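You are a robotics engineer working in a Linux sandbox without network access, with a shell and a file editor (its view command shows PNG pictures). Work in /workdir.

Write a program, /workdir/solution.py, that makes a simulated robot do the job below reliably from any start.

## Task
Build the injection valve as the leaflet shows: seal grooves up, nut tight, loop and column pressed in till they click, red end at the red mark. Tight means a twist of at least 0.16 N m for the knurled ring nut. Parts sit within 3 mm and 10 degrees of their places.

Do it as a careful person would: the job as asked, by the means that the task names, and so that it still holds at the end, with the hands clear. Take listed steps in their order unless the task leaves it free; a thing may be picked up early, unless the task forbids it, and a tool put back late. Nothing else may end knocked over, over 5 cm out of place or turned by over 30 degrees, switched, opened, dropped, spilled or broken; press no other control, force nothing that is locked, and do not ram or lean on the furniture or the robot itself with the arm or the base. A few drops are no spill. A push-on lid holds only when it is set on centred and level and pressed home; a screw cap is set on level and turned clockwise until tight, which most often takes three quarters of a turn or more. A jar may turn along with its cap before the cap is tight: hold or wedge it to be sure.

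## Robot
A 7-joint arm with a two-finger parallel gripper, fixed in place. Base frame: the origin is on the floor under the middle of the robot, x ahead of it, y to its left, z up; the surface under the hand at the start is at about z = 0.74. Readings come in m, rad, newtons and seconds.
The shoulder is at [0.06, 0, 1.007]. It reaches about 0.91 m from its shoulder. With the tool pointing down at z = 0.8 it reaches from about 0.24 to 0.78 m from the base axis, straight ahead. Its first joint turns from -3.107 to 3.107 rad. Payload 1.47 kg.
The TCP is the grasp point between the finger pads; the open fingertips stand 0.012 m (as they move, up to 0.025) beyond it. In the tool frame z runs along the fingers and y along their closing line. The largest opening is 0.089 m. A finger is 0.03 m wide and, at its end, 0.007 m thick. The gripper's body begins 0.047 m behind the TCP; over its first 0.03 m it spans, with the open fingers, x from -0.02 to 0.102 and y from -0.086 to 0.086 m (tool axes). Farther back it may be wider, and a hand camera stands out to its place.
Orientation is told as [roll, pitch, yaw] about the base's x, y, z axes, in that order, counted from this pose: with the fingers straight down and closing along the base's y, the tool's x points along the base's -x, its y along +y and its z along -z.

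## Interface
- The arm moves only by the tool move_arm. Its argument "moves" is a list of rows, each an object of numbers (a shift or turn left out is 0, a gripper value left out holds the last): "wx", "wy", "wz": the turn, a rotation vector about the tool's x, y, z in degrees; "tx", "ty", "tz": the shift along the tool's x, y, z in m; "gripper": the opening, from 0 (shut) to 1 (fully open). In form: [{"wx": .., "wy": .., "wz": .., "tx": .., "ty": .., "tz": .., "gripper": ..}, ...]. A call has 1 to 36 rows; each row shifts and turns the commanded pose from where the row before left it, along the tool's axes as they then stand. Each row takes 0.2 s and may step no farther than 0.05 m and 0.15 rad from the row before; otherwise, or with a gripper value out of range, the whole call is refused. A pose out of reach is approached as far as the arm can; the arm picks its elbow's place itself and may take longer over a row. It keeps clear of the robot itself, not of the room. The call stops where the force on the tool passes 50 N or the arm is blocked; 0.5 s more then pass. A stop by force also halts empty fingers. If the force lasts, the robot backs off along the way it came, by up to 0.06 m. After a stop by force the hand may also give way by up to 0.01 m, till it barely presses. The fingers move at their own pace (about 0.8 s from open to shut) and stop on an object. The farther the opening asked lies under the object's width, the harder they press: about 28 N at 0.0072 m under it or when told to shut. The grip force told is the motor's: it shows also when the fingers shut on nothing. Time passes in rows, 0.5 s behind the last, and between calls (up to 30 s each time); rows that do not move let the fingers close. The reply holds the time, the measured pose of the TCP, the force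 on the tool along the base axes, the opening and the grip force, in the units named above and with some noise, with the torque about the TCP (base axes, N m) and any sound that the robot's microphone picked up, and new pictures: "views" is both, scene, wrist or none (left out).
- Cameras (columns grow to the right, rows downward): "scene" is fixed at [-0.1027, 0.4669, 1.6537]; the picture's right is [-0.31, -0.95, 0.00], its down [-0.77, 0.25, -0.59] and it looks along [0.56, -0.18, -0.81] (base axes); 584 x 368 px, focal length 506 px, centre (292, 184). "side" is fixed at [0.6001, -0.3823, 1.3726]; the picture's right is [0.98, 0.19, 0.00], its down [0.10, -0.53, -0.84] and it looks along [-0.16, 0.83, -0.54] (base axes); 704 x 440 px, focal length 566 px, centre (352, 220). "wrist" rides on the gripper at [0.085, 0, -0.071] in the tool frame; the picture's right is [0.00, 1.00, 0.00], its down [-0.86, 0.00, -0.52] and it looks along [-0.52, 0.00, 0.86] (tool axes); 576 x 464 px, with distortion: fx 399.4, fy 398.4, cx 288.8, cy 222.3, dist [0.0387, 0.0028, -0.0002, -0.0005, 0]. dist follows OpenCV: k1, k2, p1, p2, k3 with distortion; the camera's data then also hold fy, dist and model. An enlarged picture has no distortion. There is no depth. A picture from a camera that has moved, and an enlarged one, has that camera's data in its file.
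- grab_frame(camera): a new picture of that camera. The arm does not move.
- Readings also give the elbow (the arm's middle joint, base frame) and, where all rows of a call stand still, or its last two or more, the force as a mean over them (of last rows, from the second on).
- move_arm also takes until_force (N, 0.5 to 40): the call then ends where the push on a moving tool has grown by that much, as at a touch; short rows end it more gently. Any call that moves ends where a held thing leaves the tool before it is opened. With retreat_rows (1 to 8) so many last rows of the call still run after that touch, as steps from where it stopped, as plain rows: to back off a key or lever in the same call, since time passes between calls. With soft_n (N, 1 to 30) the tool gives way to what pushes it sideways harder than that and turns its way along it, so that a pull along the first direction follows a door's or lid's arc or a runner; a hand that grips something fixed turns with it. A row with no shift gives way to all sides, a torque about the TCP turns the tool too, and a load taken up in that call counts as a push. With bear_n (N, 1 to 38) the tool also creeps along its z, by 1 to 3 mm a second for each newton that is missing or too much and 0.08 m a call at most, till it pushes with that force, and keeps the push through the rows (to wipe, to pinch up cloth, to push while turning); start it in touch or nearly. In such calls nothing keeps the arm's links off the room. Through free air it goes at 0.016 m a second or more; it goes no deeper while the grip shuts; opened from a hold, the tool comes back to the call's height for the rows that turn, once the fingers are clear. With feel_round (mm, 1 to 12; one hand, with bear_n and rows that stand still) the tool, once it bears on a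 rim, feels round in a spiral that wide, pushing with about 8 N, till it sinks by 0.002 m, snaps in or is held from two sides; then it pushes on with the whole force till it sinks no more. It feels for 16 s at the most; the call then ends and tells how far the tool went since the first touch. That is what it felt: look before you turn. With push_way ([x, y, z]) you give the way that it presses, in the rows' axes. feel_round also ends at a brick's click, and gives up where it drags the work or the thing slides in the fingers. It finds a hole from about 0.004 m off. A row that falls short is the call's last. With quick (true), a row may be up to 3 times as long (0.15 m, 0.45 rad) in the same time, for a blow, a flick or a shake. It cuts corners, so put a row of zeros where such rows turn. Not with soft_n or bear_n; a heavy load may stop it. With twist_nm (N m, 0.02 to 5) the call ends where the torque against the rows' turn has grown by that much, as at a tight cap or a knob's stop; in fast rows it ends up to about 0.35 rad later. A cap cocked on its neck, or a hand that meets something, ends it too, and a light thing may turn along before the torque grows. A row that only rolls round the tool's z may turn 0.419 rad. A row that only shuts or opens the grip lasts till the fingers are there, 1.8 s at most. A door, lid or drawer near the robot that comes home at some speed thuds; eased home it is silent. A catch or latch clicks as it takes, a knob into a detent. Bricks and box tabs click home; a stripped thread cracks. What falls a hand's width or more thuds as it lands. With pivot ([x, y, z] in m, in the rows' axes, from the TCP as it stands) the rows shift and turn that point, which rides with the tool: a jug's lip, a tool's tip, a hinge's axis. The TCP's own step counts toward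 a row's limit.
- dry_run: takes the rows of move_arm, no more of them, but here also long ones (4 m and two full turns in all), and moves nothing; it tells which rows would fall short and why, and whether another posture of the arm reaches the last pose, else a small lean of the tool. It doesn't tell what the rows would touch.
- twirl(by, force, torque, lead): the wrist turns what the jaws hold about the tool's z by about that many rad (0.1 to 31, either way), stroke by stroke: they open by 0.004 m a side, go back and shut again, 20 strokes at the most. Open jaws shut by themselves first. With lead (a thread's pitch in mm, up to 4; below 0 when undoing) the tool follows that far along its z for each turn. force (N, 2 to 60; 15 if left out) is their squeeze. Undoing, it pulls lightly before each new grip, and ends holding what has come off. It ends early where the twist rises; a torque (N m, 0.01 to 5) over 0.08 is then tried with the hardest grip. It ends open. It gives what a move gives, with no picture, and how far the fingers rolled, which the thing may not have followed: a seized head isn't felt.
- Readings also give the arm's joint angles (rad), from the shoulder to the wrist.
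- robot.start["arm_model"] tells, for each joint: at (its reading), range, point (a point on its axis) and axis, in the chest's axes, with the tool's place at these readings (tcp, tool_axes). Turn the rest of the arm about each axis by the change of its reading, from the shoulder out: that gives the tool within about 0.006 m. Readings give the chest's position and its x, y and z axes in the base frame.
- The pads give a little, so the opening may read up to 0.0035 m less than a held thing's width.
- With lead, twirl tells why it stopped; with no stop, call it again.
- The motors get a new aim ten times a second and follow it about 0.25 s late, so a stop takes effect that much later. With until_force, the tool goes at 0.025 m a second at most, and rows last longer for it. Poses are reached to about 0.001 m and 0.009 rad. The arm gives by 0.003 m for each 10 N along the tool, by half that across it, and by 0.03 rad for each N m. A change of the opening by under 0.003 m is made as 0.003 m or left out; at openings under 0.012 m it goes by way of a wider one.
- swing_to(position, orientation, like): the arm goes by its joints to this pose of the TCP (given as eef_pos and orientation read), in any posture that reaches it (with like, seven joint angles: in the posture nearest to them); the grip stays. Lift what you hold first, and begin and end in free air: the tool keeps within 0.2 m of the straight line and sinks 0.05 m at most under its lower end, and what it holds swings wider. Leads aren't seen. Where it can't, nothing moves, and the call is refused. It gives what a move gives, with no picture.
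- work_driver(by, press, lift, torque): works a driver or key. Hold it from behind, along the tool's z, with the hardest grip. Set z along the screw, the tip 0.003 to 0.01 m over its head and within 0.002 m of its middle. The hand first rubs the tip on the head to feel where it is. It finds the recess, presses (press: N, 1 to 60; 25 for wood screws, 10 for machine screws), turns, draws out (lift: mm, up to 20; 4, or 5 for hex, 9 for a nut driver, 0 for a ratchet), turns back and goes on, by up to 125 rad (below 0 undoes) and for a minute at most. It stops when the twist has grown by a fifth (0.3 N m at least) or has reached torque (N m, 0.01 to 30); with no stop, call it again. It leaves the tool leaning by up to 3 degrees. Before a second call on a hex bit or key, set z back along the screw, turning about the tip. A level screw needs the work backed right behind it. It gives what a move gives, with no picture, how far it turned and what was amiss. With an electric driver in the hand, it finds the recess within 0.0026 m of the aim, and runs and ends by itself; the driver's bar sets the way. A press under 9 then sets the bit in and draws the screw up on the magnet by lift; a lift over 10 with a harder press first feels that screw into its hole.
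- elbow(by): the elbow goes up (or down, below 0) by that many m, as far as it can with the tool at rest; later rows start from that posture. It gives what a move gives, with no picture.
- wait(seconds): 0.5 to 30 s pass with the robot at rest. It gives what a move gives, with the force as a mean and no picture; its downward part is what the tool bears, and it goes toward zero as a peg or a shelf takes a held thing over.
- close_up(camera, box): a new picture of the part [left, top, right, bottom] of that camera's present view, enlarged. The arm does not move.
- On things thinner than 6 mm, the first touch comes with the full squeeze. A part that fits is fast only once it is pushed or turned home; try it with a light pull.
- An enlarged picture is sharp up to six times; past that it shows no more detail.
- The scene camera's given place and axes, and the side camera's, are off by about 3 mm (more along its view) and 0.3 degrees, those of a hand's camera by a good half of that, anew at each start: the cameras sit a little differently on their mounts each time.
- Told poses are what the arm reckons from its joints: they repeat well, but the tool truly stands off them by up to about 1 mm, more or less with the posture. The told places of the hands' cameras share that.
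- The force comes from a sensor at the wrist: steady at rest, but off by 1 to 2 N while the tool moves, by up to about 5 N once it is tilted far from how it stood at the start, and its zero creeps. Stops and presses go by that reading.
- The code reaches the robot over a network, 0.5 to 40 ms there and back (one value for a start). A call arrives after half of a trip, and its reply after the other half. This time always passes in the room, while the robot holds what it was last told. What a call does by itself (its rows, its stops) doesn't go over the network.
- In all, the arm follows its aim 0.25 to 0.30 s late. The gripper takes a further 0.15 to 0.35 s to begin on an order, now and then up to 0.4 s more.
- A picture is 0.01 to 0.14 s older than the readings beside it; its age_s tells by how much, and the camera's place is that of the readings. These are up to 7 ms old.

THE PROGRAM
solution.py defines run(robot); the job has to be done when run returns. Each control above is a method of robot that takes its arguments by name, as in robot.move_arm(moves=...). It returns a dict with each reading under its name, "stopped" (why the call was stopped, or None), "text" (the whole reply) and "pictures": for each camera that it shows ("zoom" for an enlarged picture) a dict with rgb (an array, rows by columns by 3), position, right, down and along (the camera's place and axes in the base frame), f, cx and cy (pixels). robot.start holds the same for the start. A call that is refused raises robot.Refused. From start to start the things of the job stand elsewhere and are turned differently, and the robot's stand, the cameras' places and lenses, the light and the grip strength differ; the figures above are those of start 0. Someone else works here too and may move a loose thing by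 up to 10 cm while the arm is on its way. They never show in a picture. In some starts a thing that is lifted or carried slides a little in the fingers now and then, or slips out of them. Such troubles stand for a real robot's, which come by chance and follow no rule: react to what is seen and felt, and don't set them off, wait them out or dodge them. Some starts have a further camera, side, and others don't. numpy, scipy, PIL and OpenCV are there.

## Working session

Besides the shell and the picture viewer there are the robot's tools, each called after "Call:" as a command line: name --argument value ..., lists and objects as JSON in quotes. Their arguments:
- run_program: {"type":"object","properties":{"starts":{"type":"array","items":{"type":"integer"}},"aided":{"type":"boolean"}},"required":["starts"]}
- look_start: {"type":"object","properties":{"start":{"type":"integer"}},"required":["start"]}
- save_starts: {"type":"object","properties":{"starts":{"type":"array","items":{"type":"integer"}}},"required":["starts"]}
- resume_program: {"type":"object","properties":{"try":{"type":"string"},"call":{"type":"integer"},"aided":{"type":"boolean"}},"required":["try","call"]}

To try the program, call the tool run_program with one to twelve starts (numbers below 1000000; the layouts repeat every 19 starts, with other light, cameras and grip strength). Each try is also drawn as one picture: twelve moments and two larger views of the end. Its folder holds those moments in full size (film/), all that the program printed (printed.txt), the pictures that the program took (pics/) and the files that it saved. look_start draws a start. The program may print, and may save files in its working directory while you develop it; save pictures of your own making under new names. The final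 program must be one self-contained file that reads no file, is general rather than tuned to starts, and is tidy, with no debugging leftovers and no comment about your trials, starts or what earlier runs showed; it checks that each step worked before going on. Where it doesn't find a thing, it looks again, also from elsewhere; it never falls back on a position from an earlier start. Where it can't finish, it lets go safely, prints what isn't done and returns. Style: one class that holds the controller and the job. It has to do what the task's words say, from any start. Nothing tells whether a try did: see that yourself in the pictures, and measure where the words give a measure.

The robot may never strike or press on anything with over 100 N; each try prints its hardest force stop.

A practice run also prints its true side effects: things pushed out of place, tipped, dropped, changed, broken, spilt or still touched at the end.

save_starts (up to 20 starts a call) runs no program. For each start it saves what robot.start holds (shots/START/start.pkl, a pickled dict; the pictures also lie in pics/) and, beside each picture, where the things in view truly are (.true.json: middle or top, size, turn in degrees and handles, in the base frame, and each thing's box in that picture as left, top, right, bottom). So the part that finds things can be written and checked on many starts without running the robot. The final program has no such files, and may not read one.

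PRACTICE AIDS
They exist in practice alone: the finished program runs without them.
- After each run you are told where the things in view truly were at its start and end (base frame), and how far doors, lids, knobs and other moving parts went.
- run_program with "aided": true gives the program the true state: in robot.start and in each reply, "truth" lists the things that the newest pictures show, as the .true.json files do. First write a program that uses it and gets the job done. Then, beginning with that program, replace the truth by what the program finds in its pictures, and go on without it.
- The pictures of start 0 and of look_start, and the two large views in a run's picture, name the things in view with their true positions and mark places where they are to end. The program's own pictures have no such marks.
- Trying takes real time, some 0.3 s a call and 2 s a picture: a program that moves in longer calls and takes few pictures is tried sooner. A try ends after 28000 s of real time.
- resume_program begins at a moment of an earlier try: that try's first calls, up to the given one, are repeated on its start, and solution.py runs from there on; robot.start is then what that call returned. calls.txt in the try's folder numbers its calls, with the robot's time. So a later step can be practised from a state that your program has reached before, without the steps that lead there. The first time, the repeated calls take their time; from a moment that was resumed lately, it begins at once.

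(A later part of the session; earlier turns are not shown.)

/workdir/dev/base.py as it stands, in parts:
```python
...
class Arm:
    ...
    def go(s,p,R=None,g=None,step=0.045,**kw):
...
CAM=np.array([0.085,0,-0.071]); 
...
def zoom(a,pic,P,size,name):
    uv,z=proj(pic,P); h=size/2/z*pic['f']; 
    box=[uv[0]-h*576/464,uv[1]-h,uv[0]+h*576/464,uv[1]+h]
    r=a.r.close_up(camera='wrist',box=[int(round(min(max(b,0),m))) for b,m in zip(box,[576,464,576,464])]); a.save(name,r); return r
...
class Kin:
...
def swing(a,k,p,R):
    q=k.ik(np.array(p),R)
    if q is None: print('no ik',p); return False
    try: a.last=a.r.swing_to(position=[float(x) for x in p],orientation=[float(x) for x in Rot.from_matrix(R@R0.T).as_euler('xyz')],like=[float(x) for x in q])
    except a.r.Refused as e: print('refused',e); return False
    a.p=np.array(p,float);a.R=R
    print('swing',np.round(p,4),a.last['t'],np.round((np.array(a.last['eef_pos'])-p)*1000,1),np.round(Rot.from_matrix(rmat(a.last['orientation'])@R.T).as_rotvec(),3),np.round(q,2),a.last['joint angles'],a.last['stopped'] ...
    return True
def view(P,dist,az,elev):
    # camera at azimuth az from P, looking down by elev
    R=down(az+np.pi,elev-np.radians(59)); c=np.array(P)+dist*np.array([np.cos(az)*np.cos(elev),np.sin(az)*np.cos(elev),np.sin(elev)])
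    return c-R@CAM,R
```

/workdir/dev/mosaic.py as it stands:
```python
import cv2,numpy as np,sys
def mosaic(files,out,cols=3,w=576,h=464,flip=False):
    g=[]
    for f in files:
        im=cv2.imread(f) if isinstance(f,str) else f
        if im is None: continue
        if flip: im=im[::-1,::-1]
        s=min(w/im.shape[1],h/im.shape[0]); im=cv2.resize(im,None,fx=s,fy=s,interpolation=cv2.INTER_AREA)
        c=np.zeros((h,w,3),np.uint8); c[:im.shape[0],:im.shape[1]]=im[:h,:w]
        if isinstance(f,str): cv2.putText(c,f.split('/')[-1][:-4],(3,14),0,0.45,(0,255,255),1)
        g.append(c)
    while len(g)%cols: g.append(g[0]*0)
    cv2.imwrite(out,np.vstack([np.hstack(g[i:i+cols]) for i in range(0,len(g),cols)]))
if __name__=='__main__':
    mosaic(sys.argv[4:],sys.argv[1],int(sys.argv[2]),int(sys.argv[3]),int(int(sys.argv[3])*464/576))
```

View /workdir/m.png

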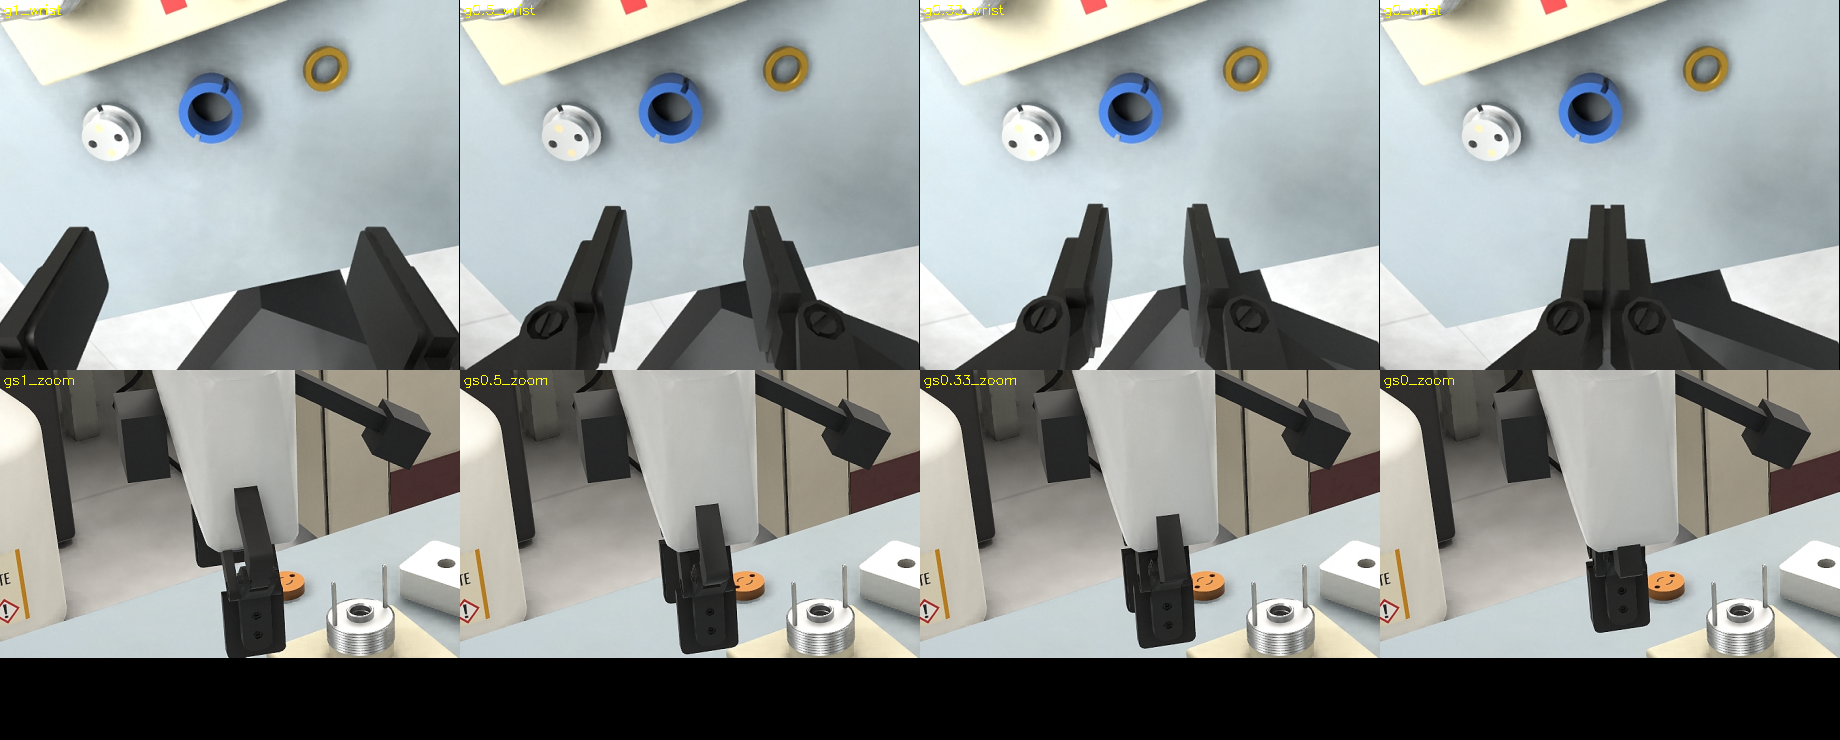

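```bash
cd /workdir; cat dev/base.py > solution.py; cat >> solution.py <<'EOF'
def run(robot):
    a=Arm(robot); k=Kin(robot.start)
    T={t['name']:t for t in robot.start['truth']}
    if abs(T['rotor shaft']['centre'][0]-0.521)<0.01:
        T['body']=dict(centre=[0.388,0.478,0.815]); T['clips']=dict(centre=[0.47,0.39,0.785]); T['base']=dict(centre=[0.43,0.435,0.78])
        L=[('stator ring',.062),('stator',.056),('body',.075),('clips',.1),('base',.19),('sample loop',.08)]
    else:
        L=[('thrust bearing',.042),('rotor shaft',.056),('rotor seal',.042),('waste vial',.066),('knurled ring nut',.085),('trap column',.08)]
    for n,size in L:
        P=np.array(T[n]['centre']); az0=np.arctan2(P[1],P[0]-0.06); far=np.hypot(P[0]-.06,P[1])>0.62
        for i,(d,az,el) in enumerate([(.2,-140,25),(.17,-110,55),(.2,-60 if not far else -100,80),(.17,20 if not far else 110,55),(.17,140,55),(.22,120,25),(.24,150,12)]):
            if n=='base': d+=0.1
            if el==12 and n not in('rotor shaft','waste vial','sample loop','body','clips'): continue
            p,R=view(P,d,az0+np.radians(az),np.radians(el))
            if p[2]<0.865: p,R=view(P,d+0.05,az0+np.radians(az),np.radians(el))
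            a.go(a.p+[0,0,max(0,0.97-a.p[2])])
            if not swing(a,k,[p[0],p[1],max(p[2],0.97)],R): continue
            r=a.go(p,R)
            pic=dict(position=a.p+a.R@CAM,right=a.R@[0,1,0],down=a.R@[-.857,0,-.515],along=a.R@[-.515,0,.857],f=399.4,cx=288.8,cy=222.3)
            zoom(a,pic,P,size,n.replace(' ','_')+f'_{i}')
    if 'body' in T:
        P=np.array(T['body']['centre']); p,R=view(P,0.15,0.9,np.radians(59)); a.go(a.p+[0,0,max(0,0.97-a.p[2])]); swing(a,k,p+[0,0,.1],R); a.go(p,R)
        for i in range(20):
            r=a.go(a.p+([0.0003,0,0] if i<10 else [0,0,-0.0007]),R)
            pic=dict(position=a.p+a.R@CAM,right=a.R@[0,1,0],down=a.R@[-.857,0,-.515],along=a.R@[-.515,0,.857],f=399.4,cx=288.8,cy=222.3)
            r=zoom(a,pic,P,.075,f'step_{i}'); r['cmd']=a.p; r['told']=a.last; pickle.dump(r,open(f'step_{i}.pkl','wb'))
EOF
```

```text
(no output)
```

Call:
run_program --starts '[0,18]' --aided true

```text
start 0: the program ran to its end; ended at 192 s after 187 calls; force stops 0; side effects: none; picture: runs/008_start0/film.png
truly, at the start (base frame, m): thrust bearing middle [0.411, 0.308, 0.744], turned 45.0 degrees; rotor shaft middle [0.521, 0.471, 0.759], turned -120.0 degrees; rotor seal middle [0.303, 0.606, 0.744], turned 69.0 degrees; stator ring middle [0.353, 0.367, 0.753], turned 87.0 degrees; stator middle [0.299, 0.425, 0.751], turned -48.0 degrees; waste vial middle [0.616, 0.475, 0.764], turned -150.0 degrees; knurled ring nut middle [0.501, 0.158, 0.765], turned -86.0 degrees; sample loop middle [0.472, 0.606, 0.788], turned -22.0 degrees; trap column middle [0.638, 0.266, 0.747], turned 54.0 degrees; yellow stopcock middle [0.644, 0.197, 0.775], turned -45.0 degrees; blue stopcock middle [0.675, 0.166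, 0.775], turned -45.0 degrees; blue sorbent cartridge middle [0.678, 0.231, 0.777], turned -45.0 degrees
truly, at the end (base frame, m): thrust bearing middle [0.411, 0.308, 0.744], turned 45.0 degrees; rotor shaft middle [0.521, 0.471, 0.759], turned -120.0 degrees; rotor seal middle [0.303, 0.606, 0.744], turned 69.0 degrees; stator ring middle [0.353, 0.367, 0.753], turned 87.0 degrees; stator middle [0.299, 0.425, 0.751], turned -48.0 degrees; waste vial middle [0.616, 0.475, 0.764], turned -150.0 degrees; knurled ring nut middle [0.501, 0.158, 0.765], turned -86.0 degrees; sample loop middle [0.472, 0.606, 0.788], turned -22.0 degrees; trap column middle [0.638, 0.266, 0.747], turned 54.0 degrees; valve parts stand middle [0.448, 0.616, 0.752], turned -22.0 degrees; valve leaflet middle [0.738, 0.642, 0.873], turned -31.0 degrees; yellow stopcock middle [0.644, 0.197, 0.775], turned -45.0 degrees; blue sorbent cartridge middle [0.678, 0.231, 0.777], turned -45.0 degrees; blue fraction tube middle [0.709, 0.262, 0.789], turned -45.0 degrees; blue stopcock middle [0.675, 0.166, 0.775], turned -45.0 degrees; yellow sorbent cartridge middle [0.709, 0.2, 0.777], turned -45.0 degrees
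-0.822, 0.45] None [0.8, 0.1, -0.3] 0.0889
go [0.3155 0.5304 0.97  ] [0.3157, 0.5305, 0.9707] [0.0, -0.82, 0.451] None [1.1, 0.2, -0.4] 0.0889
swing [0.3832 0.4719 0.9726] 174.6 [ 0.8  0.2 -0.1] [ 0.003  0.    -0.001] [0.97 0.34 0.   1.58 0.   1.22 0.07] [0.951, 0.342, 0.021, 1.583, -0.005, 1.215, 0.075] None
go [0.3832 0.4719 0.8726] [0.3837, 0.4721, 0.8732] [-0.004, 0.002, -2.241] None [0.2, -0.1, -0.1] 0.0889
go [0.3835 0.4719 0.8726] [0.3834, 0.4718, 0.8729] [-0.002, 0.002, -2.241] None [0.2, -0.1, -0.1] 0.0889
go [0.3838 0.4719 0.8726] [0.3834, 0.4718, 0.8729] [-0.002, 0.002, -2.241] None [0.3, -0.2, -0.3] 0.0889
go [0.3841 0.4719 0.8726] [0.3847, 0.4724, 0.8731] [-0.004, 0.002, -2.241] None [0.1, 0.1, -0.3] 0.0889
go [0.3844 0.4719 0.8726] [0.3845, 0.4724, 0.8732] [-0.002, 0.002, -2.241] None [0.3, -0.1, -0.2] 0.0889
go [0.3847 0.4719 0.8726] [0.3845, 0.4724, 0.8732] [-0.002, 0.002, -2.241] None [0.3, -0.3, -0.1] 0.0889
go [0.385  0.4719 0.8726] [0.3845, 0.4724, 0.8732] [-0.002, 0.002, -2.241] None [0.3, -0.2, -0.2] 0.0889
go [0.3853 0.4719 0.8726] [0.3855, 0.4721, 0.873] [-0.004, 0.002, -2.241] None [0.1, 0.1, -0.1] 0.0889
go [0.3856 0.4719 0.8726] [0.3853, 0.4722, 0.8729] [-0.002, 0.002, -2.241] None [0.2, 0.2, -0.3] 0.0889
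go [0.3859 0.4719 0.8726] [0.3854, 0.4722, 0.873] [-0.002, 0.002, -2.241] None [-0.1, 0.1, -0.3] 0.0889
go [0.3862 0.4719 0.8726] [0.3854, 0.4722, 0.873] [-0.002, 0.002, -2.241] None [0.3, 0.1, -0.3] 0.0889
go [0.3862 0.4719 0.8719] [0.3857, 0.4731, 0.8719] [-0.002, 0.002, -2.241] None [0.0, -0.4, -0.2] 0.0889
go [0.3862 0.4719 0.8712] [0.3858, 0.4731, 0.871] [-0.002, 0.002, -2.241] None [0.0, -0.3, -0.3] 0.0889
go [0.3862 0.4719 0.8705] [0.3858, 0.4731, 0.871] [-0.002, 0.002, -2.241] None [-0.1, -0.4, -0.3] 0.0889
go [0.3862 0.4719 0.8698] [0.3857, 0.4729, 0.8699] [-0.002, 0.002, -2.241] None [0.2, -0.2, 0.1] 0.0889
go [0.3862 0.4719 0.8691] [0.3871, 0.4726, 0.8689] [-0.002, 0.002, -2.241] None [0.3, -0.3, 0.1] 0.0889
go [0.3862 0.4719 0.8684] [0.3869, 0.4727, 0.869] [-0.002, 0.002, -2.241] None [0.2, -0.2, 0.1] 0.0889
go [0.3862 0.4719 0.8677] [0.3866, 0.4727, 0.8679] [-0.002, 0.002, -2.241] None [0.3, -0.3, 0.2] 0.0889
go [0.3862 0.4719 0.867 ] [0.3866, 0.4728, 0.8667] [-0.002, 0.002, -2.241] None [0.4, -0.2, 0.0] 0.0889
go [0.3862 0.4719 0.8663] [0.3866, 0.4729, 0.8668] [-0.002, 0.002, -2.241] None [0.2, -0.2, 0.3] 0.0889
go [0.3862 0.4719 0.8656] [0.3866, 0.4725, 0.8657] [-0.002, 0.002, -2.241] None [0.5, -0.2, 0.4] 0.0889

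start 18: the program ran to its end; ended at 181 s after 152 calls; force stops 1, the hardest at 50 N; side effects: none; picture: runs/008_start18/film.png
truly, at the start (base frame, m): thrust bearing middle [0.427, 0.103, 0.744], turned -113.0 degrees; rotor shaft middle [0.382, 0.181, 0.759], turned -99.0 degrees; rotor seal middle [0.449, 0.381, 0.744], turned 145.0 degrees; stator ring middle [0.537, 0.437, 0.753], turned 137.0 degrees; stator middle [0.641, 0.152, 0.751], turned -99.0 degrees; waste vial middle [0.698, 0.034, 0.764], turned 1.0 degrees; knurled ring nut middle [0.483, 0.004, 0.765], turned -134.0 degrees; sample loop middle [0.631, 0.342, 0.788], turned -79.0 degrees; trap column middle [0.58, -0.021, 0.747], turned -103.0 degrees; yellow stopcock middle [0.494, -0.116, 0.775], turned -90.0 degrees; blue sorbent cartridge middle [0.543, -0.116, 0.777], turned -90.0 degrees; blue stopcock middle [0.494, -0.16, 0.775], turned -90.0 degrees; yellow sorbent cartridge middle [0.543, -0.16, 0.777], turned -90.0 degrees; blue fraction tube middle [0.587, -0.116, 0.789], turned -90.0 degrees; red stopcock middle [0.494, -0.204, 0.775], turned -90.0 degrees; red fraction tube middle [0.587, -0.16, 0.789], turned -90.0 degrees
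truly, at the end (base frame, m): thrust bearing middle [0.427, 0.103, 0.744], turned -113.0 degrees; rotor shaft middle [0.382, 0.181, 0.759], turned -99.0 degrees; rotor seal middle [0.449, 0.381, 0.744], turned 145.0 degrees; stator ring middle [0.537, 0.437, 0.753], turned 137.0 degrees; stator middle [0.641, 0.152, 0.751], turned -99.0 degrees; waste vial middle [0.698, 0.034, 0.764], turned 1.0 degrees; knurled ring nut middle [0.483, 0.004, 0.765], turned -134.0 degrees; sample loop middle [0.631, 0.342, 0.788], turned -79.0 degrees; trap column middle [0.58, -0.021, 0.747], turned -103.0 degrees; blue sorbent cartridge middle [0.543, -0.116, 0.777], turned -90.0 degrees; yellow stopcock middle [0.494, -0.116, 0.775], turned -90.0 degrees; blue fraction tube middle [0.587, -0.116, 0.789], turned -90.0 degrees; yellow sorbent cartridge middle [0.543, -0.16, 0.777], turned -90.0 degrees; blue stopcock middle [0.494, -0.16, 0.775], turned -90.0 degrees; red fraction tube middle [0.587, -0.16, 0.789], turned -90.0 degrees; cartridge stand middle [0.565, -0.16, 0.753], turned -90.0 degrees
-0.64  1.19 -1.16] [0.651, -0.29, 0.002, 2.403, -0.641, 1.192, -1.161] None
go [0.4146 0.1199 0.8678] [0.4148, 0.1202, 0.8677] [-0.004, -0.593, -1.037] None [-0.7, -0.8, 1.0] 0.0888
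go [0.4146 0.1199 0.97  ] [0.4141, 0.1191, 0.97] [-0.002, -0.59, -1.035] None [-1.0, -0.9, 1.5] 0.0888
swing [ 0.4879 -0.0922  0.97  ] 158.1 [-0.3 -0.8 -0.2] [ 0.004 -0.002  0.001] [-0.41 -0.28  0.    2.45  0.74  0.81  1.59] [-0.356, -0.281, -0.052, 2.454, 0.733, 0.801, 1.597] None
go [ 0.4879 -0.0922  0.8413] [0.4878, -0.0927, 0.8416] [0.0, -0.599, 0.661] None [0.8, -0.1, 0.2] 0.0888
go [ 0.4879 -0.0922  0.97  ] [0.4875, -0.093, 0.9703] [-0.002, -0.596, 0.66] None [0.2, 0.0, -0.4] 0.0888
swing [ 0.5662 -0.0547  0.97  ] 161.9 [-0.1 -0.4 -0.1] [0.002 0.001 0.004] [-0.14  0.12  0.    1.9   0.08  1.11  1.79] [-0.133, 0.117, -0.005, 1.897, 0.079, 1.112, 1.785] None
go [ 0.5662 -0.0547  0.8623] [0.5669, -0.055, 0.863] [0.002, -0.073, 1.183] None [0.7, -0.1, 0.7] 0.0888
go [ 0.5662 -0.0547  0.97  ] [0.5655, -0.0551, 0.9691] [0.0, -0.073, 1.183] None [0.2, -0.4, -0.6] 0.0888
swing [ 0.5751 -0.0117  0.97  ] 165.4 [-0.5  0.3  0.1] [-0.004 -0.001  0.003] [ 0.1   0.05  0.    2.03 -0.42  0.96  1.42] [0.019, 0.052, 0.086, 2.032, -0.428, 0.962, 1.421] None
go [ 0.5751 -0.0117  0.8965] [0.5755, -0.012, 0.8965] [0.002, 0.37, 2.056] None [-0.9, -0.5, 1.2] 0.0888
go [ 0.5751 -0.0117  0.97  ] [0.5744, -0.0118, 0.9693] [0.002, 0.368, 2.056] None [-0.4, -0.6, 0.6] 0.0888
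swing [ 0.6147 -0.0099  0.97  ] 169.9 [-0.1 -0.2  0.4] [-0.     0.    -0.001] [-0.01  0.34  0.    1.58 -0.02  1.29 -0.31] [-0.03, 0.339, 0.024, 1.581, -0.03, 1.288, -0.305] None
go [ 0.6147 -0.0099  0.8623] [0.6154, -0.0103, 0.863] [0.0, -0.07, -2.834] None [0.1, -0.8, -0.1] 0.0888
go [ 0.6147 -0.0099  0.97  ] [0.615, -0.0098, 0.9706] [0.0, -0.068, -2.834] None [0.2, -0.1, 0.5] 0.0888
swing [0.5531 0.0035 0.97  ] 175.3 [-0.1  0.6  0.1] [ 0.    -0.003  0.004] [ 0.03  0.04  0.    2.   -0.06  1.05 -2.35] [-0.082, 0.038, 0.11, 2.002, -0.061, 1.051, -2.349] None
go [0.5531 0.0035 0.8623] [0.5536, 0.0033, 0.8624] [0.0, -0.07, -0.737] None [0.3, -0.3, 0.6] 0.0888
go [0.5531 0.0035 0.97  ] [0.5529, 0.0033, 0.9705] [0.002, -0.071, -0.737] None [0.5, -0.4, 0.1] 0.0888
swing [0.5175 0.0981 0.97  ] 179.6 [-0.5  0.5 -0.2] [0.    0.002 0.   ] [ 0.46 -0.02  0.    2.14 -0.67  1.11 -1.25] [0.248, -0.023, 0.215, 2.143, -0.667, 1.11, -1.26] None
go [0.5175 0.0981 0.8498] [0.5181, 0.0983, 0.8502] [-0.002, -0.593, -1.087] None [-0.6, -0.9, 1.8] 0.0888
```

```bash
cd /workdir; grep -B12 -A3 'passed its' runs/008_start18/printed.txt | cut -c1-200| head -30; python3 -c "
import sys,glob; sys.path.insert(0,'dev')
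from mosaic import *
F=sorted(glob.glob('runs/008_start18/rotor_shaft_[056]*png'))+sorted(glob.glob('runs/008_start18/waste*_6*png'))+sorted(glob.glob('runs/008_start0/sample*_[056]*png'))+sorted(glob.glob('runs/008_start0/body*_[26]*png'))+sorted(glob.glob('runs/008_start0/clips*_[06]*png'))+sorted(glob.glob('runs/008_start0/stator_0*png'))
mosaic(F,'m0.png',4,480,386,True)
"
```

```text
eef_pos: [0.4373, 0.2661, 0.8504]
orientation: [0.0, -0.594, 1.483]
ft_force: [1.2, 1.0, -0.9]
torque: [-0.02, 0.15, 0.12]
width: 0.0888
finger_force: 0.1
joint angles: [0.469, 0.051, 0.016, 2.449, 1.075, 0.564, 1.229]
elbow: [0.12, 0.031, 1.2971]
joints allow a turn about the tool's z of: [1.745, -4.189]
chest position: [-0.0, -0.0001, 1.0074]
chest axes: [[1.0, 0.0, 0.0], [0.0, 1.0, 0.0], [0.0, 0.0, 1.0]]
stops so far: 1, the hardest at 50 N
stopped in row 3: the force on the tool passed its limit at 50 N (the readings are from after the stop); the commanded pose is now the measured one
go [0.4377 0.2651 0.8383] [0.4373, 0.2661, 0.8504] [0.0, -0.594, 1.483] stopped in row 3: the force on the tool passed its limit at 50 N (the readings are from after the stop); the commanded pose is n
go [0.4373 0.2661 0.97  ] [0.4381, 0.2663, 0.9702] [0.0, -0.594, 1.483] None [0.9, 0.8, -0.9] 0.0888
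swing [0.4641 0.3478 0.97  ] 67.1 [ 0.1  0.2 -0.1] [0.001 0.    0.003] [0.68 0.2  0.   1.8  0.07 1.13 1.8 ] [0.672, 0.195, 0.014, 1.796, 0.073, 1.133, 1.796] None
go [0.4641 0.3478 0.8593] [0.4634, 0.3478, 0.8591] [0.0, -0.071, 1.998] None [0.3, 0.3, -0.1] 0.0888
```

View /workdir/m0.png

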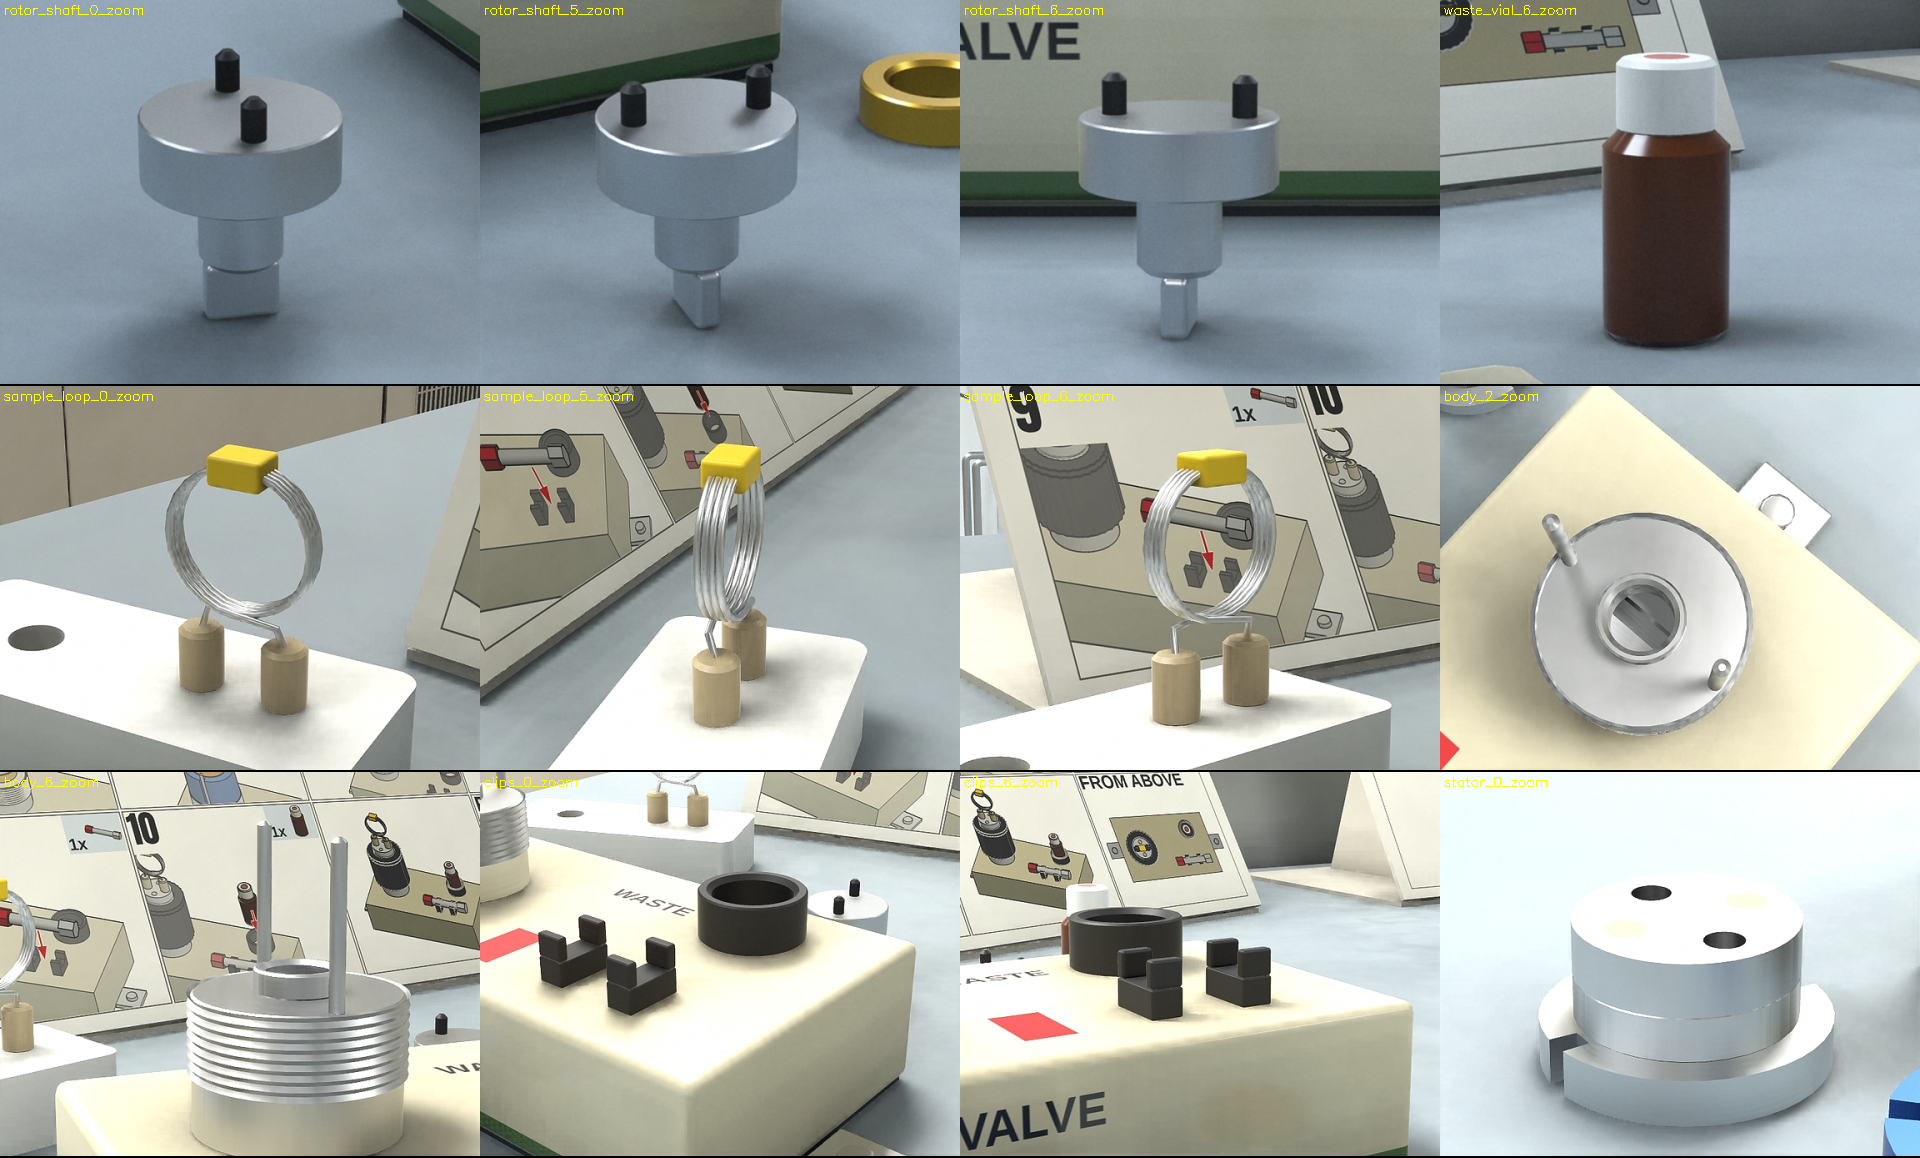

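```bash
cd /workdir; python3 -c "
import sys,glob; sys.path.insert(0,'dev')
from mosaic import *
F=['runs/008_start0/base_%d_zoom.png'%i for i in (0,1,2,3,4,5)]
mosaic(F,'m0.png',3,576,464,False)
"
```

```text
(no output)
```

View /workdir/m0.png

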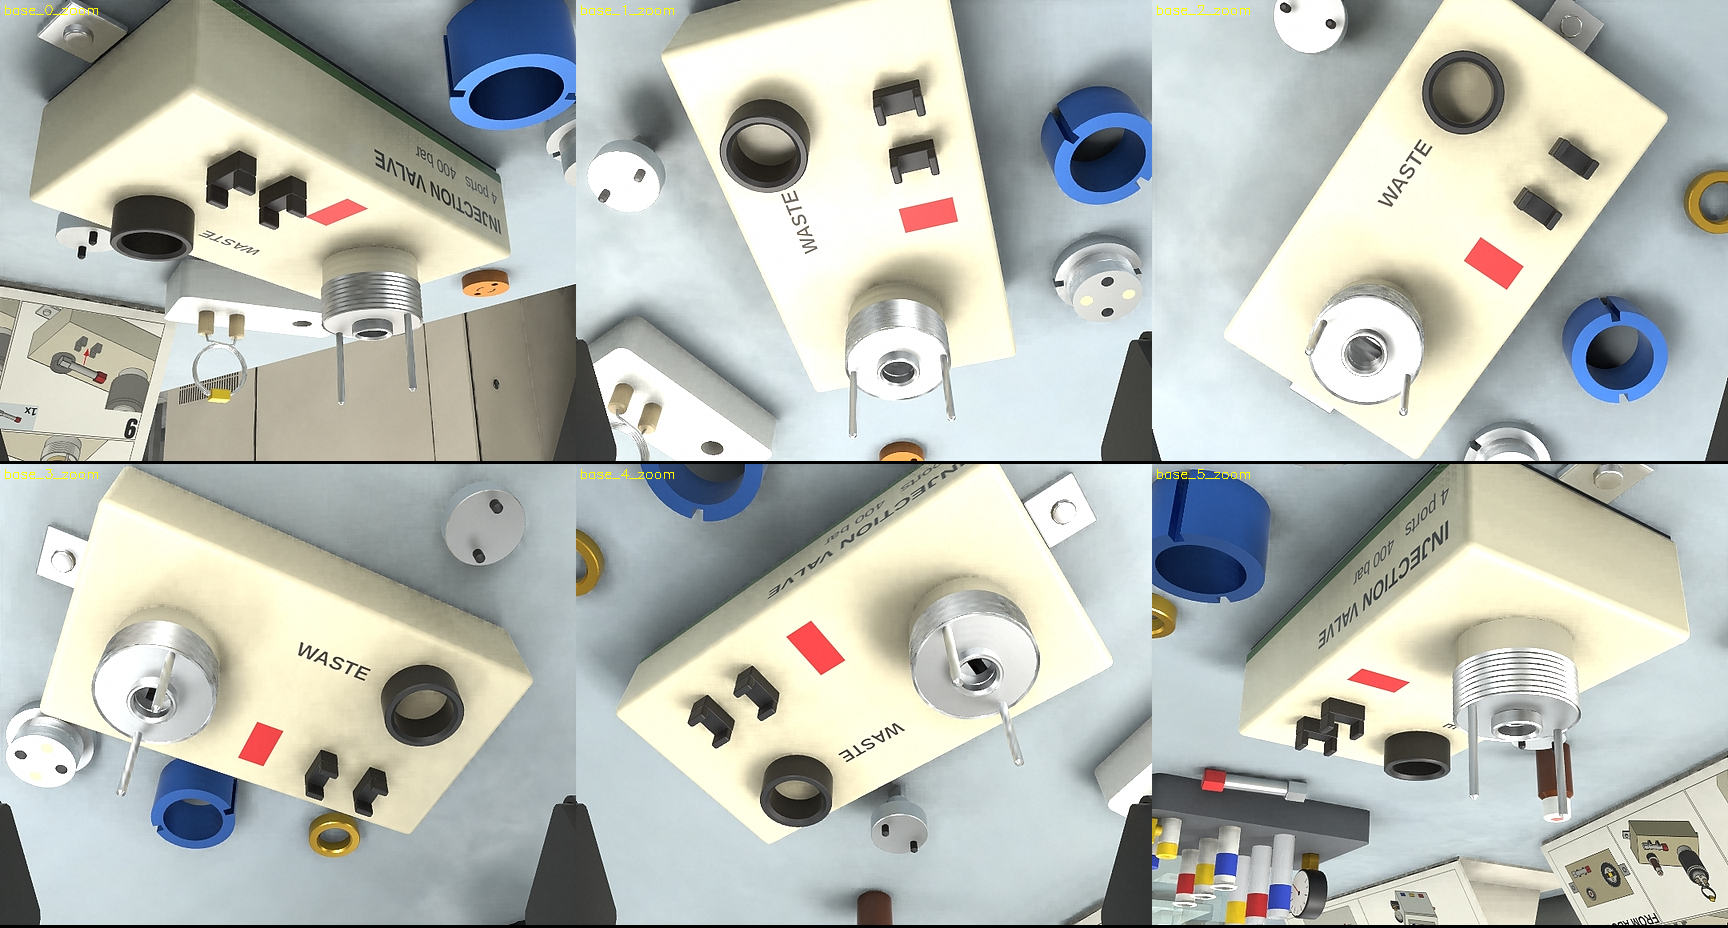

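```bash
cd /workdir; cat > dev/tri.py <<'EOF'
import pickle,numpy as np
def load(f): return pickle.load(open(f,'rb'))['pictures']['zoom']
V=[load('runs/008_start0/base_%d.pkl'%i) for i in range(6)]
def tri(obs):
    A=np.zeros((3,3));b=np.zeros(3)
    for u,v in obs:
        i=u//576+3*(v//464);p=V[i];u%=576;v%=464
        d=p['along']+p['right']*(u-p['cx'])/p['f']+p['down']*(v-p['cy'])/p['f'];d/=np.linalg.norm(d)
        M=np.eye(3)-np.outer(d,d);A+=M;b+=M@p['position']
    return np.linalg.solve(A,b)
pts=dict(boss=[(373,333),(897,374),(1364,352),(151,703),(979,673),(1517,729)],dowp=[(341,403),(853,435),(1311,351),(162,706),(1019,763),(1563,815)],dowm=[(413,389),(953,417),(1404,412),(121,793),(957,682),(1474,797)],
cup=[(152,241),(764,154),(1462,92),(422,711),(795,798),(1417,768)],red=[(336,212),(928,215),(1494,263),(262,744),(815,647),(1378,680)],
c1=[(194,91),(1667,117),(410,833),(617,713),(1240,735)],c2=[(30,196),(662,55),(533,680),(769,843)],c3=[(816,390),(1224,335),(100,498),(1113,662),(1690,635)],c4=[(510,255),(1016,352),(1420,458),(1471,558)],
clip1=[(912,160),(1538,208),(322,775),(756,693),(283,203)],clip2=[(898,102),(1573,158),(371,792),(710,722),(231,180)])
P={k:tri(v) for k,v in pts.items()}
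o=P['boss'].copy();o[2]=0.74;y=P['dowp']-P['dowm'];y=P['c2']-P['c1']+P['c3']-P['c4'];y[2]=0;y/=np.linalg.norm(y);x=np.cross(y,[0,0,1]);print(o,np.degrees(np.arctan2(x[1],x[0])))
for k,p in P.items(): print(k,np.round(1000*np.array([(p-o)@x,(p-o)@y,(p-o)[2]]),1))
EOF
python3 dev/tri.py
```

```text
[0.3931617  0.46978752 0.74      ] -44.258907217423534
boss [ 0.   0.  73.4]
dowp [  1.1  19.2 100.5]
dowm [ 1.000e-01 -1.940e+01  1.009e+02]
cup [101.4  22.5  53. ]
red [ 51.7 -27.3  41.5]
c1 [138.8 -51.3  40.9]
c2 [140.7  46.6  39.1]
c3 [-38.6  49.9  38.3]
c4 [-36.8 -48.5  41.7]
clip1 [ 80.7 -27.6  47.9]
clip2 [104.9 -28.   48.1]
```

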